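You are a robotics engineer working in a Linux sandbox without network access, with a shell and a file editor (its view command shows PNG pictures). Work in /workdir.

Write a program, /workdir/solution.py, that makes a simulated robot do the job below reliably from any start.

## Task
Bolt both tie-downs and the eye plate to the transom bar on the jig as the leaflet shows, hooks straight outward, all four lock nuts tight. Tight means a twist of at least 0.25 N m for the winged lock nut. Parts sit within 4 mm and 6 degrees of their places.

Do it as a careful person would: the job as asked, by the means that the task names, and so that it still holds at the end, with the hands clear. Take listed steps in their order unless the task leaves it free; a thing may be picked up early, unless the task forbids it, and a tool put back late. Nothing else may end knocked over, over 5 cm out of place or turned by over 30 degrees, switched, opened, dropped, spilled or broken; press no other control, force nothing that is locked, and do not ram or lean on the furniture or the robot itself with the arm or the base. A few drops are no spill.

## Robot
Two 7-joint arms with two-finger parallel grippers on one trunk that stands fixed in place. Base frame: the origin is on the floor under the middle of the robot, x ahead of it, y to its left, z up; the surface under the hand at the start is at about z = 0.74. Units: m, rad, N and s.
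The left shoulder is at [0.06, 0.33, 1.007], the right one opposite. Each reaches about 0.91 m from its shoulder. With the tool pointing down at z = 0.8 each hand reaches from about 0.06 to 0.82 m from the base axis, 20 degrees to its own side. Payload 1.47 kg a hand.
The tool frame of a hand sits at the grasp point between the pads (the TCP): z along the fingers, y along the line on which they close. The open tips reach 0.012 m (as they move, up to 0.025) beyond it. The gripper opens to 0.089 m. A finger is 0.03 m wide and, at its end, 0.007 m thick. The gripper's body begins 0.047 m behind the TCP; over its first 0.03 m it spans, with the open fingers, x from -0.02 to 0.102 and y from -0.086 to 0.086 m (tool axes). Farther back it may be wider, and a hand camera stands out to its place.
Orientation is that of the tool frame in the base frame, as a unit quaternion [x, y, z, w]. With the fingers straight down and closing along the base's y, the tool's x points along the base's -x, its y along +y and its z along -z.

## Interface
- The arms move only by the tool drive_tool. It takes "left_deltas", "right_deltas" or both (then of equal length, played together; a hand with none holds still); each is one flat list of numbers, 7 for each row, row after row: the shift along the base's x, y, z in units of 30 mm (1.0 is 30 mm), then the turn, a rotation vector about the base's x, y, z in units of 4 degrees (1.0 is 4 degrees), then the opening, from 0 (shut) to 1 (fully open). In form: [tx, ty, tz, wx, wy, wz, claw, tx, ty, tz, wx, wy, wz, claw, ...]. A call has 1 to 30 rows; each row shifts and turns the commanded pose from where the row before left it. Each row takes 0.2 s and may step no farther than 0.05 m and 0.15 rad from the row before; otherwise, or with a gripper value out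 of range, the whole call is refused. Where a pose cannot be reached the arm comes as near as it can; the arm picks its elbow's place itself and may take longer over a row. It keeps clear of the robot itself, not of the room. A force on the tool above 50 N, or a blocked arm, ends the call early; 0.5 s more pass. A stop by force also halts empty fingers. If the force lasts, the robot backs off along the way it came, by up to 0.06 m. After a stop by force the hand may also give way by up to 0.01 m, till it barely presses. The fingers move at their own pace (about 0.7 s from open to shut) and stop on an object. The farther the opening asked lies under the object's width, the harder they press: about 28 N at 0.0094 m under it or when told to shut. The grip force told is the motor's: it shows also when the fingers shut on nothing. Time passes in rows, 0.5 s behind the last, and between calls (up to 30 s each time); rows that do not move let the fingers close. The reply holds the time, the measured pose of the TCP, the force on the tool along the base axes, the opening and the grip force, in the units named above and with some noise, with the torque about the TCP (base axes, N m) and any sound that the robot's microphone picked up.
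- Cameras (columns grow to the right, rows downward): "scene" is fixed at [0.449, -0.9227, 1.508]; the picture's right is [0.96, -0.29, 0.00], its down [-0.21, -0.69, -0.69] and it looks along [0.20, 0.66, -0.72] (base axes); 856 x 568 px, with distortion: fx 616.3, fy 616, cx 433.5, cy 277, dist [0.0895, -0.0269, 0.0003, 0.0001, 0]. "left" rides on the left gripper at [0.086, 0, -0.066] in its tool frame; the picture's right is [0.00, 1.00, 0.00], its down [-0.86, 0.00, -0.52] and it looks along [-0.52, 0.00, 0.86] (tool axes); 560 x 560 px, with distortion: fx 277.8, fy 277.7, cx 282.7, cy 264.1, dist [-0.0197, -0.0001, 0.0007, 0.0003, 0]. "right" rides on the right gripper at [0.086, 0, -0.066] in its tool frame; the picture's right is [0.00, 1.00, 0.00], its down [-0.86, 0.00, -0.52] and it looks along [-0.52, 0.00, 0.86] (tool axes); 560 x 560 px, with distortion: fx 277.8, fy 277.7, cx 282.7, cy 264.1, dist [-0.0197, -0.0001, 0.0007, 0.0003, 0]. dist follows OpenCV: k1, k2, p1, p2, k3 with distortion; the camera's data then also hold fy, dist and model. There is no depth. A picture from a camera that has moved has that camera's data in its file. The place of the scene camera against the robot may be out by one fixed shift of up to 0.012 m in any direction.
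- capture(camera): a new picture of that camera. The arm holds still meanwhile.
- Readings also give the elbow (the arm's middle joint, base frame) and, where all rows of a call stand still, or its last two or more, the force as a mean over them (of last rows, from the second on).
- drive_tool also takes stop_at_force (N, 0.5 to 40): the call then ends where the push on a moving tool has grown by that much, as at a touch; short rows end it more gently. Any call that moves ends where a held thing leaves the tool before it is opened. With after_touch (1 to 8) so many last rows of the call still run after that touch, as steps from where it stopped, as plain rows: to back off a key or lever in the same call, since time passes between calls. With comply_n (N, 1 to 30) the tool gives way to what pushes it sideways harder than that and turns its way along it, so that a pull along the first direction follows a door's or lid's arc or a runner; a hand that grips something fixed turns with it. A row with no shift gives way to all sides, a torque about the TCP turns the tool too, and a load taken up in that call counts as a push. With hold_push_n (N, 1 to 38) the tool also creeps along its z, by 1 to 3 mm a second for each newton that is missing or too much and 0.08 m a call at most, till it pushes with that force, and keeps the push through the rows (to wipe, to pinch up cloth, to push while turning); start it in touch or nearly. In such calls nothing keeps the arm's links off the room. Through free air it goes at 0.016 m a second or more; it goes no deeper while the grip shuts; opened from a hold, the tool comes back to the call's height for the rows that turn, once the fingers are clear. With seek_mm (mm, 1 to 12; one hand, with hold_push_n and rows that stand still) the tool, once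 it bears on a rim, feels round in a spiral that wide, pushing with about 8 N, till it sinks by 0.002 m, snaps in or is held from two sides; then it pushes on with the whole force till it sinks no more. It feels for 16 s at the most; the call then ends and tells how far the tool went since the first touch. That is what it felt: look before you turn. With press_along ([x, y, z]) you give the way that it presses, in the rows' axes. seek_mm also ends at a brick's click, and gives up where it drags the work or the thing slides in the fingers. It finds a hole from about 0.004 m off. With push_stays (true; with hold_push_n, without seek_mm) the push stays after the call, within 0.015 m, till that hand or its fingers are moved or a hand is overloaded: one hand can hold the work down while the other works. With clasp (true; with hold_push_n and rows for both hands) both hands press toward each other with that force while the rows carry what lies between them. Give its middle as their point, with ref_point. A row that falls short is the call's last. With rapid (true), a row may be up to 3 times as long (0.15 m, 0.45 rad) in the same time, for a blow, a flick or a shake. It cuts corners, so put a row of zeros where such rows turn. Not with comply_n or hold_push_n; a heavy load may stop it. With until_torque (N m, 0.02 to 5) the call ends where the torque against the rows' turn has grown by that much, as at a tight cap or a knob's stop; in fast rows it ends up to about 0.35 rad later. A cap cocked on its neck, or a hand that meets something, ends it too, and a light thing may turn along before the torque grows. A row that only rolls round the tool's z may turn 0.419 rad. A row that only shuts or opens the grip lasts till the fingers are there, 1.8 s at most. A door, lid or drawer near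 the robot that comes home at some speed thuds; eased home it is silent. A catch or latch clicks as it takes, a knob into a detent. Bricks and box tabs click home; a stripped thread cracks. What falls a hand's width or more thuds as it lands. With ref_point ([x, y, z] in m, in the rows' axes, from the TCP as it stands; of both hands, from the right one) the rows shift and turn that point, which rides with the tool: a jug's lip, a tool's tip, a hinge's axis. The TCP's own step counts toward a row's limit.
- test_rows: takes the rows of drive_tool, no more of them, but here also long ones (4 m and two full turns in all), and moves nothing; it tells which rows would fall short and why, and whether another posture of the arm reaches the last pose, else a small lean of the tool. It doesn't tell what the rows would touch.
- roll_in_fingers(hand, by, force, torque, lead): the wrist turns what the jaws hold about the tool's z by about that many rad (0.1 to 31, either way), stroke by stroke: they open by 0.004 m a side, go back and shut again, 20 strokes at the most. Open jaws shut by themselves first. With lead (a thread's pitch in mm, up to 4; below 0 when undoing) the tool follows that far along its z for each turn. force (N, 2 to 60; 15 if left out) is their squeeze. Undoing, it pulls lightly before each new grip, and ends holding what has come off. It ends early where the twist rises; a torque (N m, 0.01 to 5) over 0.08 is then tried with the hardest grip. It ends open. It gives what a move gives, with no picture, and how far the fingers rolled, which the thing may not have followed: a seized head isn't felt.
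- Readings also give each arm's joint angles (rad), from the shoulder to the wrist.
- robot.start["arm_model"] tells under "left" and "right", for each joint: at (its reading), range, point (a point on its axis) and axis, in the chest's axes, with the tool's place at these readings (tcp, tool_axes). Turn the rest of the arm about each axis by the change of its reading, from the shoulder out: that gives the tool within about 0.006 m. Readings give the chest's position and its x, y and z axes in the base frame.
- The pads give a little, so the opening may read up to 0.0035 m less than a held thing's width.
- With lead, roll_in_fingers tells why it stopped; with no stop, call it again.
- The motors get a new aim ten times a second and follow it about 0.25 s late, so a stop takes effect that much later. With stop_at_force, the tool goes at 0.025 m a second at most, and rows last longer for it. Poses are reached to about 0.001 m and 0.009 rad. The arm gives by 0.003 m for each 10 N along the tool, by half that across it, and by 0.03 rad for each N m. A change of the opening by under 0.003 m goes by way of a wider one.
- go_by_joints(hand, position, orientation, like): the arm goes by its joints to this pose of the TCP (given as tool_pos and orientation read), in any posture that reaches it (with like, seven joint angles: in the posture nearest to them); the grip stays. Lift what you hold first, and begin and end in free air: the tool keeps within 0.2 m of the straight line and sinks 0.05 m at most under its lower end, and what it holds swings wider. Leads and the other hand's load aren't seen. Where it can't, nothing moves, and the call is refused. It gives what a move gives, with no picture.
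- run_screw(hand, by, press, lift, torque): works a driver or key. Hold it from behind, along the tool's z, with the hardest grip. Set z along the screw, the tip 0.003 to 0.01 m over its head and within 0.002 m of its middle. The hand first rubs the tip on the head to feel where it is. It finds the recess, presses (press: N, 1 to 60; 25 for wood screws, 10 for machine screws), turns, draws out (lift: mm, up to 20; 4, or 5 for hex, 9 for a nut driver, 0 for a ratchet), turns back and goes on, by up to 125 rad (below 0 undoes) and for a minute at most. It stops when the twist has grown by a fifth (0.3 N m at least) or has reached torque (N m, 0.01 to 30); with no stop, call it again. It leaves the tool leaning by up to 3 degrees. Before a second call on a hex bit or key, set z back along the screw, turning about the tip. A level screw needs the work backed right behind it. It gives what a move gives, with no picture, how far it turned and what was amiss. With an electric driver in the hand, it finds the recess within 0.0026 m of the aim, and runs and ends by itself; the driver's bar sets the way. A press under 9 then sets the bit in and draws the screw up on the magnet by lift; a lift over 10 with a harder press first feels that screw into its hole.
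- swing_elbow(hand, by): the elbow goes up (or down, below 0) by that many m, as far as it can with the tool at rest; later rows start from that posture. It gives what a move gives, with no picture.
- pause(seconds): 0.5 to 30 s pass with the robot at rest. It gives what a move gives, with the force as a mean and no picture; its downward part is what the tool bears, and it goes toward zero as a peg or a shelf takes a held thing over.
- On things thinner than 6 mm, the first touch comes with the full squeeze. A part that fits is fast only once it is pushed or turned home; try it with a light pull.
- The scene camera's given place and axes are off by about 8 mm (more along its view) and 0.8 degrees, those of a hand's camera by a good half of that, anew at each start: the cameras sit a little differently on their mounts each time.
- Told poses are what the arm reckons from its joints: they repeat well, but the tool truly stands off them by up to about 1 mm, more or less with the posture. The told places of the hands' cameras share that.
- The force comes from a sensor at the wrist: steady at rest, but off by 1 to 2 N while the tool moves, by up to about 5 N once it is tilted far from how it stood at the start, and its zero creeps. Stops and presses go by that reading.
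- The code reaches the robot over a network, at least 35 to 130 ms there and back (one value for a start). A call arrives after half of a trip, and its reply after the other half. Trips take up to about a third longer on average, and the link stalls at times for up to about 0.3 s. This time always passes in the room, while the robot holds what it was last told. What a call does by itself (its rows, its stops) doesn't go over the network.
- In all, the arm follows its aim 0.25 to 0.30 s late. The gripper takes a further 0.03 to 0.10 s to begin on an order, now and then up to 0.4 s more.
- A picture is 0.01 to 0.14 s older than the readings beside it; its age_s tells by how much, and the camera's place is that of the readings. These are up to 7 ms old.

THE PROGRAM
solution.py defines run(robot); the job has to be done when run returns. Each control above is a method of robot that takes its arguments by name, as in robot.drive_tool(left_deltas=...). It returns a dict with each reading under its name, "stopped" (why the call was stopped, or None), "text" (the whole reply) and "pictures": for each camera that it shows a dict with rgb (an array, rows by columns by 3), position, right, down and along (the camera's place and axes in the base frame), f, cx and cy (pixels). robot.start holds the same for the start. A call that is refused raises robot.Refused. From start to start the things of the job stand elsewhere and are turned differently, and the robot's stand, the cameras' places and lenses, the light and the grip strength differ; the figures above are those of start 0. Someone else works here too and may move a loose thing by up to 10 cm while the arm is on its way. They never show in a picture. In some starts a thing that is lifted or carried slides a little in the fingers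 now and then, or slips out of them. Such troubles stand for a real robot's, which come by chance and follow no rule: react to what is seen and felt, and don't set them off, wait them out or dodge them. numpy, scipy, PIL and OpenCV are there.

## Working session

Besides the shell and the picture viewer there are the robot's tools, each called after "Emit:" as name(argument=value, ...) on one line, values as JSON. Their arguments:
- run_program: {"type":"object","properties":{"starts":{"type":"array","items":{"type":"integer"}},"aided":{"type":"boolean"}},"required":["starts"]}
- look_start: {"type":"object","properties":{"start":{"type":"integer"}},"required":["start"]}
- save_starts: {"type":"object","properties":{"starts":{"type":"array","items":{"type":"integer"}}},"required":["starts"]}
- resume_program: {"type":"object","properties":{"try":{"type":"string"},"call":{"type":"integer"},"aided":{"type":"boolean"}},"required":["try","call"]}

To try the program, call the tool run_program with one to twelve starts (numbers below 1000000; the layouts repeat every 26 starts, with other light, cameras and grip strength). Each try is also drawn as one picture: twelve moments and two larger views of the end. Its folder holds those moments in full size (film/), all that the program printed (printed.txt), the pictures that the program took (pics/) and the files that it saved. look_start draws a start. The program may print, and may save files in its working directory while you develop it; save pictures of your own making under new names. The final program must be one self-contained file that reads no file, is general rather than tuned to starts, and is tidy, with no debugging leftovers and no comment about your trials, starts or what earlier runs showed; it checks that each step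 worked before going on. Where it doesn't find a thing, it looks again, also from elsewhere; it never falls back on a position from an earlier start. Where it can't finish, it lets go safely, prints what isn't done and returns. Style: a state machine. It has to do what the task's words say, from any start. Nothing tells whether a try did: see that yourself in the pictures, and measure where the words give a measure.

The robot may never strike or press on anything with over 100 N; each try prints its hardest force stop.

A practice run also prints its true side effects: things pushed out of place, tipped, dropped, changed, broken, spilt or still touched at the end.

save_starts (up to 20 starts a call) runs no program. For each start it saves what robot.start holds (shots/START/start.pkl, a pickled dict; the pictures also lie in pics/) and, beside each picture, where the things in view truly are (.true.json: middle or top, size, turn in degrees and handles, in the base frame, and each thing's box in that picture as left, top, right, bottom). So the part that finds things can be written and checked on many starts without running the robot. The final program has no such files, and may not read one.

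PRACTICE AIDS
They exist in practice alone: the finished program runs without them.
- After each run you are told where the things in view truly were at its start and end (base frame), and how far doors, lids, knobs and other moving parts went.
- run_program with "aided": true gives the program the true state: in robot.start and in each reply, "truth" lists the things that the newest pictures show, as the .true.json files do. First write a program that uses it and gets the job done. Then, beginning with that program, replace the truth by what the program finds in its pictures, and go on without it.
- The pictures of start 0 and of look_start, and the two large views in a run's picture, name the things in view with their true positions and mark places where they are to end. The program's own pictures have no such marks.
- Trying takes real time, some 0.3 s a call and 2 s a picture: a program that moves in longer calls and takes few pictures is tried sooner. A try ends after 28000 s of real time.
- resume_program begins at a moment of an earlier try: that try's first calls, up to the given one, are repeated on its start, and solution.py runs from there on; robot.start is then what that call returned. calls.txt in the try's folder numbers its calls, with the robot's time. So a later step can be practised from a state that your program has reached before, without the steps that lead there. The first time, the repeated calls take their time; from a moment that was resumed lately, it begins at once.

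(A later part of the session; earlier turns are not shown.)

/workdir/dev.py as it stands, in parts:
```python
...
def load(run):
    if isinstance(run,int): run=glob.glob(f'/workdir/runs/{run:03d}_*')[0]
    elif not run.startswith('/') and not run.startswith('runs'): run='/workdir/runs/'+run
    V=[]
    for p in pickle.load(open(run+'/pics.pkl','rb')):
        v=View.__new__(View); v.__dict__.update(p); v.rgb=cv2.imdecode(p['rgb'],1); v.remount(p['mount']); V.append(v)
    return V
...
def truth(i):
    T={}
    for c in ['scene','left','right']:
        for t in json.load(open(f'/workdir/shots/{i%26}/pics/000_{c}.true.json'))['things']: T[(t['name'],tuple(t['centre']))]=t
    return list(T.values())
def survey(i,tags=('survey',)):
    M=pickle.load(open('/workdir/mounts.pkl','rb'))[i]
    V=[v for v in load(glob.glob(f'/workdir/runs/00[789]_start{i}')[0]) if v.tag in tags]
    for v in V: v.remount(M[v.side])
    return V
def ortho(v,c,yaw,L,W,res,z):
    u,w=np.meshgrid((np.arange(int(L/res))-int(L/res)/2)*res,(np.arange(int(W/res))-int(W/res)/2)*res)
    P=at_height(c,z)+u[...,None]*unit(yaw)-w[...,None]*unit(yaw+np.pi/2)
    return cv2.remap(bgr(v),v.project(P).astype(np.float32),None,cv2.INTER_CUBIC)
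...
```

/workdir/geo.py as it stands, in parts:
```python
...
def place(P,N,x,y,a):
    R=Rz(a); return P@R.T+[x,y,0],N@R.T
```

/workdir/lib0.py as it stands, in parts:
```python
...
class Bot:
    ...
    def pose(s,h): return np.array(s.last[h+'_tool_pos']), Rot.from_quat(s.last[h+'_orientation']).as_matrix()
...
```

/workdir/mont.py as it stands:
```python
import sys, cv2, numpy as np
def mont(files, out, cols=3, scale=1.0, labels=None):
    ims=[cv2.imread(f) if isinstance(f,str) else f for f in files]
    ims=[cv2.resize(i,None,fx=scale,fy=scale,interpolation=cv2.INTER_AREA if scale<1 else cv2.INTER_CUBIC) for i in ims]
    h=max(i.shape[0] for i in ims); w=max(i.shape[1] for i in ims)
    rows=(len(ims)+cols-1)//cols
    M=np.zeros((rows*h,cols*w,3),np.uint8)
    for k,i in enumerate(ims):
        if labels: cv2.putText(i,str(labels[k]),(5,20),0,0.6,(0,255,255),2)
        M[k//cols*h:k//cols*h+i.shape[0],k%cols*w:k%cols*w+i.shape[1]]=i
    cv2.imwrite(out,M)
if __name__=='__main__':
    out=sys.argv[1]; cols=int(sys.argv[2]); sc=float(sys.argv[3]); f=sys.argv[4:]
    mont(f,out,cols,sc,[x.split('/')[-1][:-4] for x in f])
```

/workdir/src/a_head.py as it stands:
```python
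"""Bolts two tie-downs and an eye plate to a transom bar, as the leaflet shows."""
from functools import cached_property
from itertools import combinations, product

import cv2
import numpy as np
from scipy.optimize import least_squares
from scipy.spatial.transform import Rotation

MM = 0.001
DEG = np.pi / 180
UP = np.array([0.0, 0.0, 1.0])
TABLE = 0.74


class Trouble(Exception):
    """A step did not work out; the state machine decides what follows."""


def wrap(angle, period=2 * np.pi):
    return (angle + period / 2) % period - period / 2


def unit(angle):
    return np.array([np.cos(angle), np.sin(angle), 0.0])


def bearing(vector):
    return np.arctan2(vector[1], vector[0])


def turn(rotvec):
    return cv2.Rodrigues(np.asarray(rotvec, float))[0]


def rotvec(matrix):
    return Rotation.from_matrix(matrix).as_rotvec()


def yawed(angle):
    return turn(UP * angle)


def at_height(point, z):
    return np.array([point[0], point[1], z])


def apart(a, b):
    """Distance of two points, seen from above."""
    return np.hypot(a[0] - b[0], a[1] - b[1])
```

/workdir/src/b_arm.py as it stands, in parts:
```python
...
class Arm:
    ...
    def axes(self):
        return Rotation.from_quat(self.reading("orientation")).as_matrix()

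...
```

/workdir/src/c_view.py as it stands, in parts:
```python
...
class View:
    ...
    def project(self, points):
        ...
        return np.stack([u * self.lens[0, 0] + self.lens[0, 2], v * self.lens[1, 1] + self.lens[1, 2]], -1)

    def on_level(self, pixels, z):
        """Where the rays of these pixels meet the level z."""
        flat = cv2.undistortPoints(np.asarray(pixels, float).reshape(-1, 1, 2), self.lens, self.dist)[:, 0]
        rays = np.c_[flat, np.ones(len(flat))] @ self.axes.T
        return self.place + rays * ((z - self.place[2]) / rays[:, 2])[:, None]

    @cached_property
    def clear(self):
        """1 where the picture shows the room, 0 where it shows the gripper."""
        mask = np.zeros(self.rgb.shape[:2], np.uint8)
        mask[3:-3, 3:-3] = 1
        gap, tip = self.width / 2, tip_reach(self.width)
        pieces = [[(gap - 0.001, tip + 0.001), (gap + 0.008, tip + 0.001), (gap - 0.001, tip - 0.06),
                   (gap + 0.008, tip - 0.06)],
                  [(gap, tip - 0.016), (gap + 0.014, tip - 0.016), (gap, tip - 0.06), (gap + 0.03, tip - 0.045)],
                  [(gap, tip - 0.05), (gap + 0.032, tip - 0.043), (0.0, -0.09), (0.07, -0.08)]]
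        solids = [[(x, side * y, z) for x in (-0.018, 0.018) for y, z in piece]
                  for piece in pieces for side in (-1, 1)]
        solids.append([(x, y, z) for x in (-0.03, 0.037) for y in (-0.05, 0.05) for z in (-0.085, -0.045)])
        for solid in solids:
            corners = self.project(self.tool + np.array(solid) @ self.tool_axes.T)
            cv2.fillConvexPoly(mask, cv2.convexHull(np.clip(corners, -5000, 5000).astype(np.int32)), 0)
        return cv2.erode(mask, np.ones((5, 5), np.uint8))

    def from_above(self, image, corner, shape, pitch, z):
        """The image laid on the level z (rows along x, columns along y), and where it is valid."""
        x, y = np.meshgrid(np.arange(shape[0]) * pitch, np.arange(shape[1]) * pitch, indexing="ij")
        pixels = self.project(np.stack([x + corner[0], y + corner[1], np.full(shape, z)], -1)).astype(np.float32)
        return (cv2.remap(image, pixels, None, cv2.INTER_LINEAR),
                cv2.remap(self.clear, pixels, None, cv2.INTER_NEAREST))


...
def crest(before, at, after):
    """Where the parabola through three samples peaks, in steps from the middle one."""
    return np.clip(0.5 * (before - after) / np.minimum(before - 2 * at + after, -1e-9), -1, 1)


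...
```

View /workdir/view/a.png

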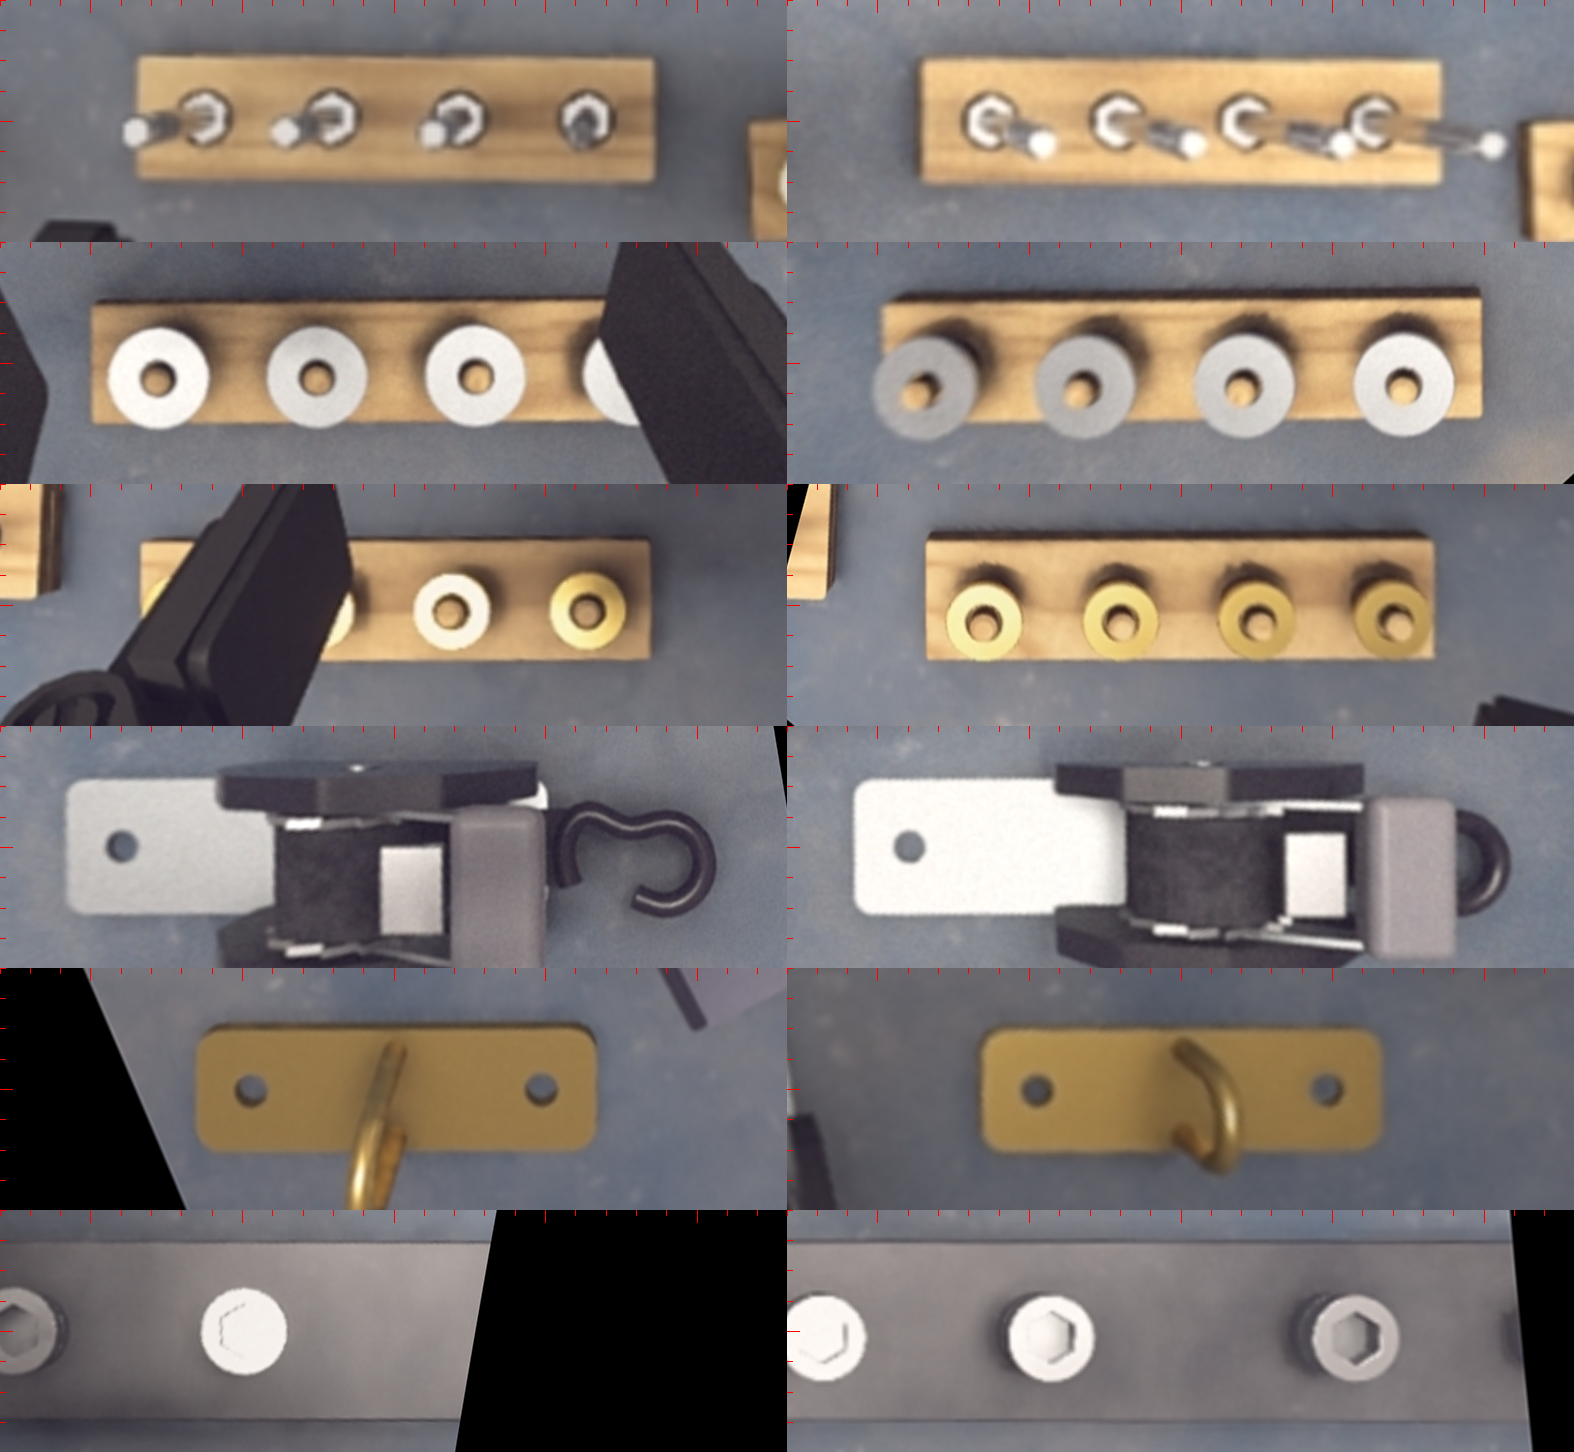

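```bash
cd /workdir; cat > src/d_find.py <<'E'
# ---------------------------------------------------------------- finding things by their edges


def ring(x, z, radius, count=20):
    """A level circle round (x, 0, z), in mm, as rows of a point and the edge's direction there."""
    angles = (np.arange(count) + 0.5) * 2 * np.pi / count
    return np.array([[*((radius * unit(a) + [x, 0, z]) * MM), *unit(a + np.pi / 2)] for a in angles])


def stroke(start, end, count):
    """A straight edge between two points given in mm."""
    start, end = np.array(start, float), np.array(end, float)
    way = (end - start) / np.linalg.norm(end - start)
    return np.array([[*((start + share * (end - start)) * MM), *way] for share in (np.arange(count) + 0.5) / count])


def frame(length, width, z, corner=2.0):
    """The edges of a level rectangle, without its corners."""
    a, b = length / 2, width / 2
    return np.vstack([stroke((corner - a, s * b, z), (a - corner, s * b, z), 24) for s in (-1, 1)]
                     + [stroke((s * a, corner - b, z), (s * a, b - corner, z), 8) for s in (-1, 1)])


def row_of_four(pitch):
    return (np.arange(4) - 1.5) * pitch


class Pose:
    """Where a thing's foot stands, and its axes."""

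    def __init__(self, place, axes):
        self.place = np.array(place, float)
        self.axes = yawed(axes) if np.ndim(axes) == 0 else axes

    @property
    def yaw(self):
        return bearing(self.axes[:, 0])

    def at(self, x=0.0, y=0.0, z=0.0):
        return self.place + self.axes @ [x, y, z]

    def carry(self, points):
        return self.place + np.asarray(points) @ self.axes.T

    def __matmul__(self, other):
        return Pose(self.carry(other.place), self.axes @ other.axes)

    @property
    def inverse(self):
        return Pose(-self.place @ self.axes, self.axes.T)


class Shape:
    """A thing's edges in its own frame, and patches that must look a certain way."""

    def __init__(self, name, edges, period, patches=()):
        self.name, self.edges, self.period = name, np.vstack(edges), period
        self.patches = [(cue, np.array(points, float) * MM) for cue, points in patches]
        self.span = np.hypot(*self.edges[:, :2].T).max()


def edge_field(view, corner, shape, pitch, z):
    """Edges on the level z as complex numbers: the strength up to 1, at twice the edge's angle."""
    flat, valid = view.from_above(view.tones, corner, shape, pitch, z)
    slope = (cv2.Sobel(flat, cv2.CV_32F, 1, 0) + 1j * cv2.Sobel(flat, cv2.CV_32F, 0, -0 + 1) * -1) / 8
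    return (slope ** 2).sum(2) / ((np.abs(slope) ** 2).sum(2) + 0.035 ** 2), valid


def sweep(views, shape, middle, reach, foot=TABLE, pitch=2 * MM, count=8):
    """The poses within reach of middle where the views show most of the shape's edges."""
    half = np.ceil((np.asarray(reach) * [1, 1] + shape.span) / pitch).astype(int)
    size = tuple(next_fast_len(2 * h + 1) for h in half)
    corner = np.asarray(middle[:2]) - half * pitch
    levels = np.unique(shape.edges[:, 2])
    spectra = []
    for level in levels:
        fields = [edge_field(view, corner, size, pitch, foot + level) for view in views]
        seen = sum(valid.astype(np.float32) for _, valid in fields)
        spectra.append(fft2((sum(field * valid for field, valid in fields) / np.maximum(seen, 1)).astype(np.complex64)))
    best, best_yaw = np.full(size, -1.0), np.zeros(size)
    for yaw in np.linspace(0, shape.period, int(np.ceil(shape.period * shape.span / (1.6 * pitch))), endpoint=False):
        total = 0
        for level, spectrum in zip(levels, spectra):
            edges = shape.edges[shape.edges[:, 2] == level]
            cells = np.round(edges[:, :3] @ yawed(yaw).T / pitch).astype(int)
            stencil = np.zeros(size, np.complex64)
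            np.add.at(stencil, (cells[:, 0], cells[:, 1]), np.exp(2j * (bearing(edges[:, 3:].T) + yaw)))
            total = total + spectrum * fft2(stencil).conj()
        score = ifft2(total).real / len(shape.edges)
        best_yaw[score > best] = yaw
        best = np.maximum(best, score)
    x, y = np.meshgrid(*(c + np.arange(n) * pitch for c, n in zip(corner, size)), indexing="ij")
    best[(np.abs(np.dstack([x, y]) - middle[:2]) > reach).any(2)] = -1
    peaks = np.argwhere((best == cv2.dilate(best, np.ones((9, 9)))) & (best > 0))
    peaks = sorted(map(tuple, peaks), key=lambda cell: -best[cell])[:count]
    return [(Pose((x[cell], y[cell], foot), best_yaw[cell]), best[cell]) for cell in peaks]


def find_edges(view, points, ways, reach):
    """Looks across each edge for the strongest step near it: pixels, their normals, visible, found."""
    pixels = view.project(points)
    along = view.project(points + ways * MM) - pixels
    normals = along[:, ::-1] * [1, -1] / (np.linalg.norm(along, axis=1, keepdims=True) + 1e-9)
    steps = np.arange(-reach - 1, reach + 1.01, 0.5)
    profile = view.sample(view.colours, pixels[:, None] + steps[:, None] * normals[:, None])
    slope = np.linalg.norm(profile[:, 2:] - profile[:, :-2], axis=2)
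    inner = slope[:, 1:-1]
    peaks = np.where((inner >= slope[:, :-2]) & (inner >= slope[:, 2:]), inner, 0)
    best = (peaks / (1 + (steps[2:-2] / reach) ** 2)).argmax(1)
    rows = np.arange(len(best))
    offset = steps[2:-2][best] + 0.5 * crest(slope[rows, best], inner[rows, best], slope[rows, best + 2])
    visible = view.sample(view.clear.astype(np.float32), pixels[:, None])[:, 0] > 0.99
    return pixels + normals * offset[:, None], normals, visible, visible & (peaks[rows, best] > 0.025)


def fit(views, edges, pose, freedom, reaches=(4, 2, 1.5)):
    """Moves the pose until the edges lie on those of the views.

    freedom tells how far the pose may be off: along and about the base axes.
    Returns the pose, and the share of the visible edge points that the views confirm.
    """
    freedom = np.asarray(freedom, float)
    free = freedom > 0
    change = np.zeros(free.sum() + 3 * len(views))

    def posed(change):
        step = np.zeros(6)
        step[free] = change[:free.sum()] * freedom[free]
        return Pose(pose.place + step[:3], turn(step[3:]) @ pose.axes)

    def placed(change):
        points = posed(change).carry(edges[:, :3])
        return [points + slack * 0.5 * MM for slack in change[free.sum():].reshape(-1, 3)]

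    def misses(change, found):
        return np.concatenate([((view.project(points[ok]) - pixels[ok]) * normals[ok]).sum(1)
                               for view, points, (pixels, normals, _, ok) in zip(views, placed(change), found)])

    for reach in reaches:
        ways = edges[:, 3:] @ posed(change).axes.T
        found = [find_edges(view, points, ways, reach) for view, points in zip(views, placed(change))]
        softness = 0.25 * reach
        change = least_squares(lambda trial: np.r_[misses(trial, found), 0.3 * trial], change,
                               loss="cauchy", f_scale=softness, max_nfev=12).x
    visible = sum(int(seen.sum()) for _, _, seen, _ in found)
    return posed(change), (np.abs(misses(change, found)) < 0.7).sum() / max(visible, 0.5 * len(edges))


ON_LEVEL = (5 * MM, 5 * MM, 0, 0, 0, 5 * DEG)
E
python3 - <<'E'
s=open('/workdir/src/c_view.py').read()
s=s.replace('''    @cached_property
    def clear(self):''','''    @cached_property
    def colours(self):
        return cv2.GaussianBlur(self.rgb.astype(np.float32) / 255, None, 0.6)

    @cached_property
    def tones(self):
        return np.log(self.colours + 0.12)

    @staticmethod
    def sample(image, pixels):
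        return cv2.remap(image, np.asarray(pixels, np.float32), None, cv2.INTER_LINEAR)

    @cached_property
    def clear(self):''')
open('/workdir/src/c_view.py','w').write(s)
s=open('/workdir/src/a_head.py').read()
s=s.replace("from scipy.optimize","from scipy.fft import fft2, ifft2, next_fast_len\nfrom scipy.optimize")
open('/workdir/src/a_head.py','w').write(s)
s=open('/workdir/src/d_find.py').read()
s=s.replace("(cv2.Sobel(flat, cv2.CV_32F, 1, 0) + 1j * cv2.Sobel(flat, cv2.CV_32F, 0, -0 + 1) * -1) / 8","(cv2.Sobel(flat, cv2.CV_32F, 1, 0) - 1j * cv2.Sobel(flat, cv2.CV_32F, 0, 1)) / 8")
open('/workdir/src/d_find.py','w').write(s)
E
cat > src/e_parts.py <<'E'
# ---------------------------------------------------------------- the parts (sizes in mm)

HOLES = np.array([-120.0, -48.0, 48.0, 120.0])
JIG = Shape("jig", [frame(338, 58, 7.5)] + [ring(x, 18.8, 13.3) for x in HOLES], np.pi)
BAR = Shape("bar", [frame(520, 50, 38)] + [ring(x, 38, 5.4, 12) for x in HOLES], np.pi)
EYE = Shape("eye plate", [frame(132, 40, 3, 9)] + [ring(x, 3, 5.4, 12) for x in HOLES[1:3]], np.pi)
TIE = Shape("tie-down", [stroke((-18, -16, 3), (-18, 16, 3), 10), ring(0, 3, 5.4, 14)]
            + [stroke((-12, y, 3), (36, y, 3), 14) for y in (-22, 22)], 2 * np.pi)
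BOLT_RACK = Shape("bolt rack", [frame(171, 41, 10.5)] + [ring(x, 10.5, 9.6) for x in row_of_four(42)], np.pi)
WIDE_RACK = Shape("rack of wide washers", [frame(197, 38, 6)] + [ring(x, 21, 16) for x in row_of_four(50)], np.pi)
GOLD_RACK = Shape("rack of gold washers", [frame(167, 38, 6)] + [ring(x, 21, 12) for x in row_of_four(43)], np.pi)
E
cat > t.py <<'E'
from dev import *
import multiprocessing as mp
cv2.setNumThreads(1)
def job(i):
    V=survey(i); out={}; s=''
    for S in (JIG,BAR,EYE,TIE,BOLT_RACK,WIDE_RACK,GOLD_RACK):
        t=time.time(); C=sweep(V,S,np.array([0.73,-0.05]),np.array([0.25,0.68]),count=3)
        s+=f'{i} {S.name[:14]:14s} {time.time()-t:.1f}s '
        for p,sc in C:
            q,sup=fit(V,S.edges,p,ON_LEVEL); s+=f'| {q.place[0]:.3f} {q.place[1]:.3f} {q.yaw/DEG:4.0f} {sc:.2f} {sup:.2f} '
        s+='\n'
    print(s,flush=True)
with mp.Pool(2) as p: R=p.map(job,[0,4])
E
python3 t.py
```

```text
4 jig            2.0s | 0.685 0.036   90 0.84 0.88 | 0.685 -0.036   90 0.44 0.48 | 0.685 0.108   90 0.43 0.49 
4 bar            2.2s | 0.793 0.107   86 0.88 0.94 | 0.798 0.179   86 0.52 0.59 | 0.788 0.035   86 0.52 0.54 
4 eye plate      0.4s | 0.576 -0.371   24 0.91 0.95 | 0.552 -0.074   97 0.68 0.76 | 0.587 0.436   70 0.68 0.59 
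4 tie-down       0.4s | 0.792 -0.389   12 0.96 1.00 | 0.622 -0.354 -156 0.95 0.91 | 0.525 -0.398   24 0.92 0.91 
4 bolt rack      0.5s | 0.596 0.144   76 0.70 0.72 | 0.550 -0.052   97 0.69 0.58 | 0.576 0.406   70 0.46 0.47 
4 rack of wide w 0.9s | 0.577 0.407   70 0.89 0.77 | 0.560 0.360   70 0.63 0.52 | 0.595 0.454   70 0.59 0.56 
4 rack of gold w 0.7s | 0.550 -0.053   97 0.87 0.77 | 0.545 -0.010   97 0.57 0.50 | 0.554 -0.095   97 0.57 0.50 

0 jig            2.0s | 0.685 -0.115   90 0.85 0.92 | 0.686 -0.187   90 0.47 0.51 | 0.685 -0.043   90 0.46 0.52 
0 bar            2.6s | 0.806 -0.095   90 0.92 0.99 | 0.806 -0.023   90 0.51 0.58 | 0.806 -0.167   90 0.50 0.59 
0 eye plate      0.4s | 0.832 -0.463   62 0.87 0.98 | 0.563 -0.173   94 0.66 0.75 | 0.566 -0.219   94 0.64 0.75 
0 tie-down       0.4s | 0.725 -0.585  -18 0.96 1.00 | 0.671 0.225   71 0.95 0.99 | 0.829 -0.502   62 0.87 0.83 
0 bolt rack      0.6s | 0.576 0.006   92 0.72 0.75 | 0.565 -0.197   94 0.68 0.56 | 0.574 0.047   92 0.44 0.59 
0 rack of wide w 0.9s | 0.559 0.249   84 0.88 0.81 | 0.564 0.299   84 0.62 0.67 | 0.555 0.199   84 0.60 0.61 
0 rack of gold w 0.8s | 0.566 -0.198   94 0.86 0.83 | 0.569 -0.241   94 0.57 0.59 | 0.562 -0.155   94 0.54 0.59 
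```

```bash
cd /workdir; cat >> src/e_parts.py <<'E'
NUT = Shape("wing nut", [ring(0, 12, 8.5, 16), ring(0, 12, 6.7, 12)]
            + [stroke((s * 14, y, 22), (s * 21, y, 22), 4) for s in (-1, 1) for y in (-2.15, 2.15)], np.pi)
E
cat > t.py <<'E'
from dev import *
import multiprocessing as mp
cv2.setNumThreads(1)
def job(i):
    V=survey(i); s=''; ims=[]
    t=time.time(); C=sweep(V,NUT,np.array([0.73,-0.05]),np.array([0.25,0.68]),count=10,pitch=1.25*MM)
    s+=f'{i} {time.time()-t:.1f}s '
    for p,sc in C:
        W=sorted(V,key=lambda v:apart(v.place,p.place))
        im=ortho(W[0],p.place,p.yaw,0.06,0.04,0.0004,.752)
        cv2.putText(im,f'{sc:.2f}',(2,12),0,0.45,(0,255,255),1); ims.append(im)
    return ims
with mp.Pool(2) as p: R=p.map(job,range(14))
mont(sum(R,[]),'view/a.png',10)
E
time python3 t.py
```

```text
real	0m9.460s
user	0m14.274s
sys	0m2.044s
```

View /workdir/view/a.png

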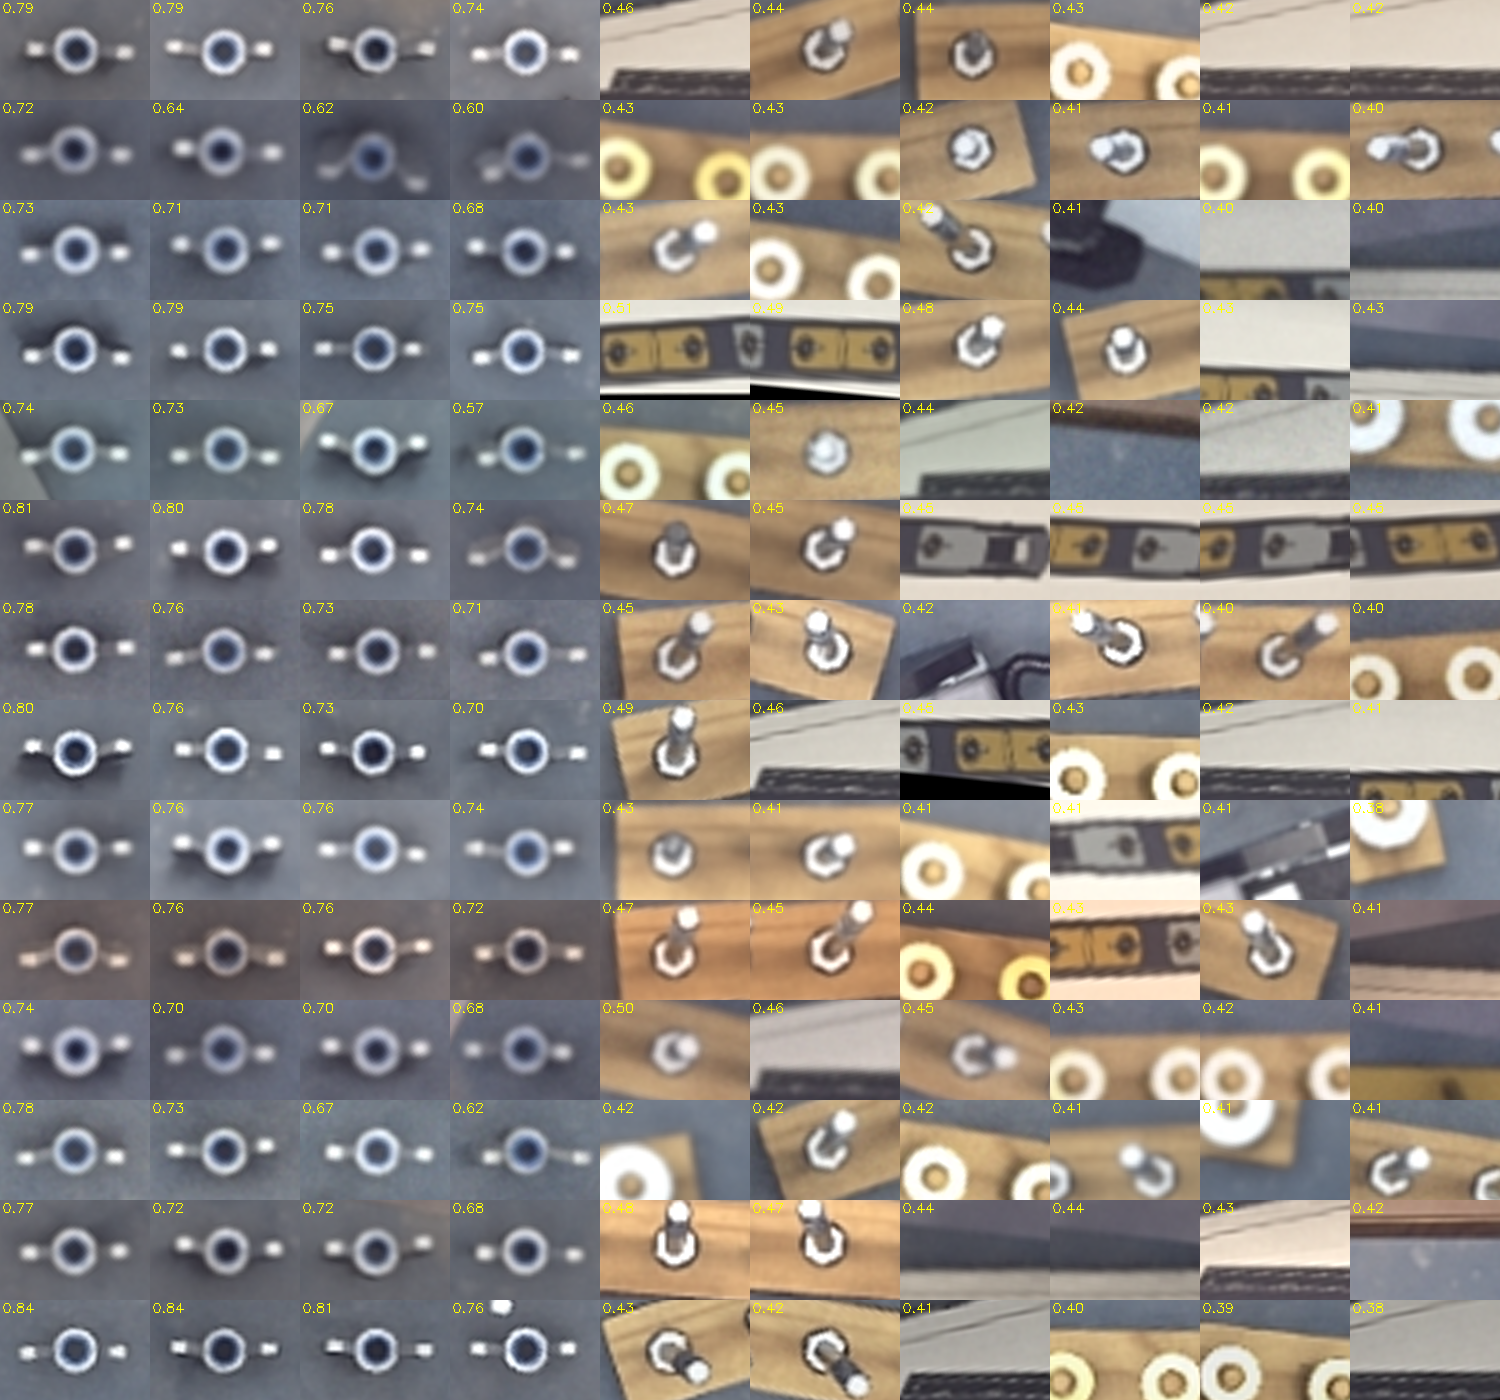

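```bash
cd /workdir; python3 - <<'E'
s=open('/workdir/src/d_find.py').read()
s=s.replace('''    """A thing's edges in its own frame, and patches that must look a certain way."""

    def __init__(self, name, edges, period, patches=()):
        self.name, self.edges, self.period = name, np.vstack(edges), period
        self.patches = [(cue, np.array(points, float) * MM) for cue, points in patches]
        self.span = np.hypot(*self.edges[:, :2].T).max()
''','''    """A thing's edges in its own frame, and the contrasts that tell it from things with like edges."""

    def __init__(self, name, edges, period, contrasts=()):
        self.name, self.edges, self.period, self.contrasts = name, np.vstack(edges), period, contrasts
        self.span = np.hypot(*self.edges[:, :2].T).max()

    def contrast_margin(self, views, pose):
        """By how much the weakest contrast exceeds what it has to reach."""
        margins = [1.0]
        for hue, more, less, least in self.contrasts:
            steps = [view.tone(pose.carry(more[:, :3])) - view.tone(pose.carry(less[:, :3])) for view in views]
            seen = [step @ hue for step in steps if np.isfinite(step).all()]
            margins.append(np.median(seen) - least if seen else -1.0)
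        return min(margins)
''')
open('/workdir/src/d_find.py','w').write(s)
s=open('/workdir/src/c_view.py').read()
s=s.replace('''    @cached_property
    def clear(self):''','''    def sees(self, points):
        return self.sample(self.clear, self.project(points)[:, None])[:, 0] > 0

    def tone(self, points):
        """The usual tone at these points; not a number where most of them are hidden."""
        seen = self.sees(points)
        if seen.mean() < 0.6:
            return np.full(3, np.nan)
        return np.median(self.sample(self.tones, self.project(points[seen])[:, None])[:, 0], axis=0)

    @cached_property
    def clear(self):''')
open('/workdir/src/c_view.py','w').write(s)
E
cat > src/e_parts.py <<'E'
# ---------------------------------------------------------------- the parts (sizes in mm)

LIGHT = np.array([1.0, 1.0, 1.0]) / 3
BLUE = np.array([-1.0, 0.0, 1.0])
HOLES = np.array([-120.0, -48.0, 48.0, 120.0])

JIG = Shape("jig", [frame(338, 58, 7.5)] + [ring(x, 18.8, 13.3) for x in HOLES], np.pi)
BAR = Shape("bar", [frame(520, 50, 38)] + [ring(x, 38, 5.4, 12) for x in HOLES], np.pi)
EYE = Shape("eye plate", [frame(132, 40, 3, 9)] + [ring(x, 3, 5.4, 12) for x in HOLES[1:3]], np.pi)
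TIE = Shape("tie-down", [stroke((-18, -16, 3), (-18, 16, 3), 10), ring(0, 3, 5.4, 14)]
            + [stroke((-12, y, 3), (36, y, 3), 14) for y in (-22, 22)], 2 * np.pi,
            [(LIGHT, ring(8, 3, 16), ring(84, 50, 12), 0.0), (LIGHT, ring(30, 0, 60), ring(84, 50, 12), 0.0)])
BOLT_RACK = Shape("bolt rack", [frame(171, 41, 10.5)] + [ring(x, 10.5, 9.6) for x in row_of_four(42)], np.pi)
WIDE_RACK = Shape("rack of wide washers", [frame(197, 38, 6)] + [ring(x, 21, 16) for x in row_of_four(50)], np.pi)
GOLD_RACK = Shape("rack of gold washers", [frame(167, 38, 6)] + [ring(x, 21, 12) for x in row_of_four(43)], np.pi)
NUT = Shape("wing nut", [ring(0, 12, 8.5, 16), ring(0, 12, 6.7, 12)]
            + [stroke((s * 14, y, 22), (s * 21, y, 22), 4) for s in (-1, 1) for y in (-2.15, 2.15)], np.pi,
            [(BLUE, ring(0, 12, 5), ring(0, 0, 24), 0.0), (LIGHT, ring(0, 12, 7.6), ring(0, 12, 2), 0.0)])
E
cat > t.py <<'E'
from dev import *
import multiprocessing as mp
cv2.setNumThreads(1)
def cons(S,V,pose):
    o=[]
    for hue,more,less,least in S.contrasts:
        st=[v.tone(pose.carry(more[:,:3]))-v.tone(pose.carry(less[:,:3])) for v in V]
        seen=[s@hue for s in st if np.isfinite(s).all()]; o.append(np.median(seen) if seen else -9)
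    return o
def job(i):
    V=survey(i); out={}
    for k,S in dict(JIG=JIG,BAR=BAR,EYE=EYE,TIE=TIE,BR=BOLT_RACK,WR=WIDE_RACK,GR=GOLD_RACK,NUT=NUT).items():
        C=sweep(V,S,np.array([0.73,-0.05]),np.array([0.25,0.68]),count={'TIE':6,'NUT':8}.get(k,3),pitch=(1.25 if k=='NUT' else 2)*MM)
        out[k]=[]
        for p,sc in C:
            q,sup=fit(V,S.edges,p,ON_LEVEL); out[k].append((*q.place[:2],q.yaw,sc,sup,*cons(S,V,q)))
    return out
with mp.Pool(2) as p: R=p.map(job,range(26))
pickle.dump(R,open('cands.pkl','wb'))
E
time python3 t.py; cat > t2.py <<'E'
from dev import *
R=pickle.load(open('cands.pkl','rb'))
for i,r in enumerate(R):
    T=truth(i); s=f'{i:2d} '
    for k,n in dict(JIG=None,BAR='transom bar',EYE='gold eye plate',BR='short hex bolt',WR='wide backing washer',GR='small gold washer').items():
        c=r[k]
        if n:
            t=np.mean([x['centre'] for x in T if x['name']==n],0); d=[apart(t,x) for x in c]; b=int(np.argmin(d))
            s+=f'{k} #{b} {d[b]*1000:.1f} {c[b][3]:.2f}/{max(x[3] for j,x in enumerate(c) if j!=b):.2f} | '
        else: s+=f'{c[0][0]:.3f} {c[0][1]:6.3f} {c[0][2]/DEG:3.0f} {c[0][3]:.2f}/{c[1][3]:.2f} | '
    print(s)
good=[];bad=[]
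for i,r in enumerate(R):
    T=[t for t in truth(i) if 'tie' in t['name']]; n=0
    for c in r['TIE']:
        ok=min(apart(np.array(c[:2])+0.089*unit(c[2])[:2],t['centre']) for t in T)<0.005; n+=ok
        (good if ok else bad).append(c[3:])
    if n!=2: print('tie',i,n)
print(np.min(good,0)); bad=np.array(bad); print(bad[np.argsort(-bad[:,3])[:6]])
good=np.array([c[3:] for r in R for c in r['NUT'][:4]]); bad=np.array([c[3:] for r in R for c in r['NUT'][4:]])
print(np.sort(good,0)[:4]); print(np.sort(bad,0)[-4:])
E
python3 t2.py
```

```text
 0 0.685 -0.115  90 0.85/0.47 | BAR #0 0.4 0.92/0.51 | EYE #0 0.7 0.87/0.66 | BR #0 1.2 0.72/0.68 | WR #0 0.6 0.88/0.62 | GR #0 0.8 0.86/0.57 | 
 1 0.685 -0.016  90 0.85/0.45 | BAR #0 1.3 0.88/0.52 | EYE #0 0.4 0.89/0.69 | BR #0 1.7 0.69/0.65 | WR #0 0.7 0.90/0.60 | GR #0 0.2 0.83/0.56 | 
 2 0.684 -0.064  90 0.81/0.44 | BAR #0 0.9 0.84/0.50 | EYE #0 1.1 0.83/0.67 | BR #0 1.4 0.68/0.68 | WR #0 0.8 0.89/0.61 | GR #0 0.9 0.84/0.55 | 
 3 0.734 -0.115  90 0.83/0.44 | BAR #0 0.3 0.90/0.53 | EYE #0 1.4 0.89/0.67 | BR #0 2.6 0.68/0.67 | WR #0 0.7 0.86/0.59 | GR #0 0.8 0.84/0.58 | 
 4 0.685  0.036  90 0.84/0.44 | BAR #0 1.4 0.88/0.52 | EYE #0 0.6 0.91/0.68 | BR #0 0.2 0.70/0.69 | WR #0 0.9 0.89/0.63 | GR #0 0.7 0.87/0.57 | 
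 5 0.685 -0.165  90 0.85/0.45 | BAR #0 0.8 0.91/0.52 | EYE #0 0.7 0.92/0.68 | BR #0 0.6 0.71/0.70 | WR #0 0.2 0.84/0.60 | GR #0 0.2 0.86/0.58 | 
 6 0.685 -0.065  90 0.82/0.44 | BAR #0 1.7 0.88/0.51 | EYE #0 0.4 0.90/0.69 | BR #0 0.4 0.71/0.67 | WR #0 0.6 0.87/0.62 | GR #0 0.8 0.80/0.56 | 
 7 0.685 -0.065  90 0.84/0.46 | BAR #0 0.7 0.91/0.53 | EYE #0 0.4 0.89/0.69 | BR #0 0.8 0.75/0.69 | WR #0 0.6 0.92/0.64 | GR #0 0.5 0.88/0.58 | 
 8 0.685 -0.115  90 0.85/0.46 | BAR #0 0.5 0.86/0.50 | EYE #0 1.8 0.87/0.69 | BR #0 2.1 0.70/0.66 | WR #0 0.8 0.88/0.60 | GR #0 0.9 0.82/0.56 | 
 9 0.684 -0.065  90 0.87/0.45 | BAR #0 0.3 0.89/0.51 | EYE #0 0.3 0.93/0.69 | BR #0 0.8 0.73/0.69 | WR #0 1.0 0.90/0.62 | GR #0 0.4 0.86/0.58 | 
10 0.686 -0.114  90 0.84/0.45 | BAR #0 1.1 0.89/0.52 | EYE #0 1.3 0.82/0.69 | BR #0 1.1 0.71/0.67 | WR #0 0.7 0.88/0.62 | GR #0 1.4 0.85/0.57 | 
11 0.685 -0.064  90 0.80/0.44 | BAR #0 1.3 0.85/0.48 | EYE #0 1.4 0.87/0.74 | BR #0 3.0 0.65/0.63 | WR #0 0.5 0.87/0.62 | GR #0 0.8 0.80/0.56 | 
12 0.684  0.034  90 0.84/0.45 | BAR #0 0.4 0.89/0.54 | EYE #0 0.6 0.91/0.69 | BR #1 0.3 0.67/0.70 | WR #0 1.4 0.87/0.62 | GR #0 0.9 0.83/0.56 | 
13 0.735 -0.065  90 0.84/0.45 | BAR #0 0.2 0.89/0.52 | EYE #0 0.4 0.93/0.70 | BR #0 2.3 0.72/0.67 | WR #0 1.4 0.87/0.60 | GR #0 0.6 0.85/0.57 | 
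14 0.685 -0.016  90 0.84/0.44 | BAR #0 1.0 0.90/0.52 | EYE #0 0.6 0.94/0.68 | BR #0 0.1 0.70/0.67 | WR #0 0.8 0.90/0.62 | GR #0 0.3 0.86/0.59 | 
15 0.735 -0.114  90 0.84/0.44 | BAR #0 1.5 0.87/0.52 | EYE #0 0.9 0.89/0.67 | BR #0 1.1 0.71/0.69 | WR #0 1.2 0.89/0.62 | GR #0 1.0 0.87/0.57 | 
16 0.686  0.034  90 0.82/0.46 | BAR #0 0.7 0.86/0.50 | EYE #0 1.7 0.86/0.71 | BR #1 1.1 0.67/0.68 | WR #0 1.0 0.90/0.62 | GR #0 1.6 0.80/0.55 | 
17 0.685 -0.115  90 0.83/0.45 | BAR #0 0.5 0.90/0.50 | EYE #0 0.4 0.89/0.64 | BR #0 1.3 0.67/0.65 | WR #0 0.6 0.85/0.59 | GR #0 0.2 0.83/0.56 | 
18 0.684 -0.064  90 0.85/0.45 | BAR #0 0.8 0.84/0.48 | EYE #0 1.3 0.89/0.66 | BR #0 0.7 0.71/0.63 | WR #0 0.3 0.90/0.62 | GR #0 0.4 0.84/0.56 | 
19 0.684 -0.065  90 0.85/0.46 | BAR #0 1.1 0.89/0.52 | EYE #0 0.5 0.89/0.70 | BR #0 1.0 0.71/0.64 | WR #0 0.6 0.92/0.63 | GR #0 0.3 0.85/0.56 | 
20 0.685  0.035  90 0.83/0.46 | BAR #0 0.3 0.90/0.52 | EYE #0 1.7 0.89/0.72 | BR #1 0.6 0.66/0.68 | WR #0 0.8 0.88/0.61 | GR #0 0.7 0.85/0.57 | 
21 0.735 -0.015  90 0.80/0.43 | BAR #0 0.5 0.82/0.47 | EYE #0 1.0 0.86/0.71 | BR #0 0.2 0.68/0.66 | WR #0 0.1 0.88/0.62 | GR #0 0.7 0.76/0.52 | 
22 0.685 -0.065  90 0.83/0.44 | BAR #0 1.1 0.88/0.52 | EYE #0 0.7 0.81/0.69 | BR #0 0.4 0.71/0.66 | WR #0 0.6 0.91/0.62 | GR #0 0.7 0.82/0.55 | 
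23 0.685 -0.116  90 0.84/0.45 | BAR #0 1.0 0.89/0.51 | EYE #0 2.5 0.85/0.68 | BR #0 0.3 0.72/0.66 | WR #0 0.8 0.87/0.62 | GR #0 1.0 0.86/0.56 | 
24 0.735 -0.166  90 0.85/0.47 | BAR #0 0.8 0.90/0.52 | EYE #0 0.6 0.92/0.67 | BR #1 0.5 0.65/0.69 | WR #0 0.6 0.90/0.60 | GR #0 0.4 0.81/0.57 | 
25 0.684 -0.065  90 0.87/0.46 | BAR #0 0.4 0.88/0.50 | EYE #0 0.9 0.91/0.69 | BR #0 1.0 0.75/0.68 | WR #0 0.7 0.91/0.61 | GR #0 0.5 0.85/0.58 | 
[0.8582 0.9327 0.5747 0.2963]
[[0.9158 0.9167 0.2404 0.1078]
 [0.8654 0.9231 0.1399 0.0698]
 [0.9104 0.9103 0.1065 0.0669]
 [0.8441 0.6287 0.1305 0.0664]
 [0.9278 0.9103 0.2506 0.0663]
 [0.9158 0.9423 0.1487 0.0617]]
[[ 0.5721  0.5455 -0.0005  0.2539]
 [ 0.6043  0.5536  0.0015  0.2567]
 [ 0.6198  0.5606  0.0054  0.2682]
 [ 0.6222  0.5909  0.0061  0.2839]]
[[0.4976 0.5833 0.2941 0.169 ]
 [0.5069 0.5938 0.316  0.1985]
 [0.5102 0.6044 0.3217 0.1996]
 [0.5441 0.6477 0.3368 0.2351]]
real	2m51.108s
user	5m5.298s
sys	0m11.828s
```

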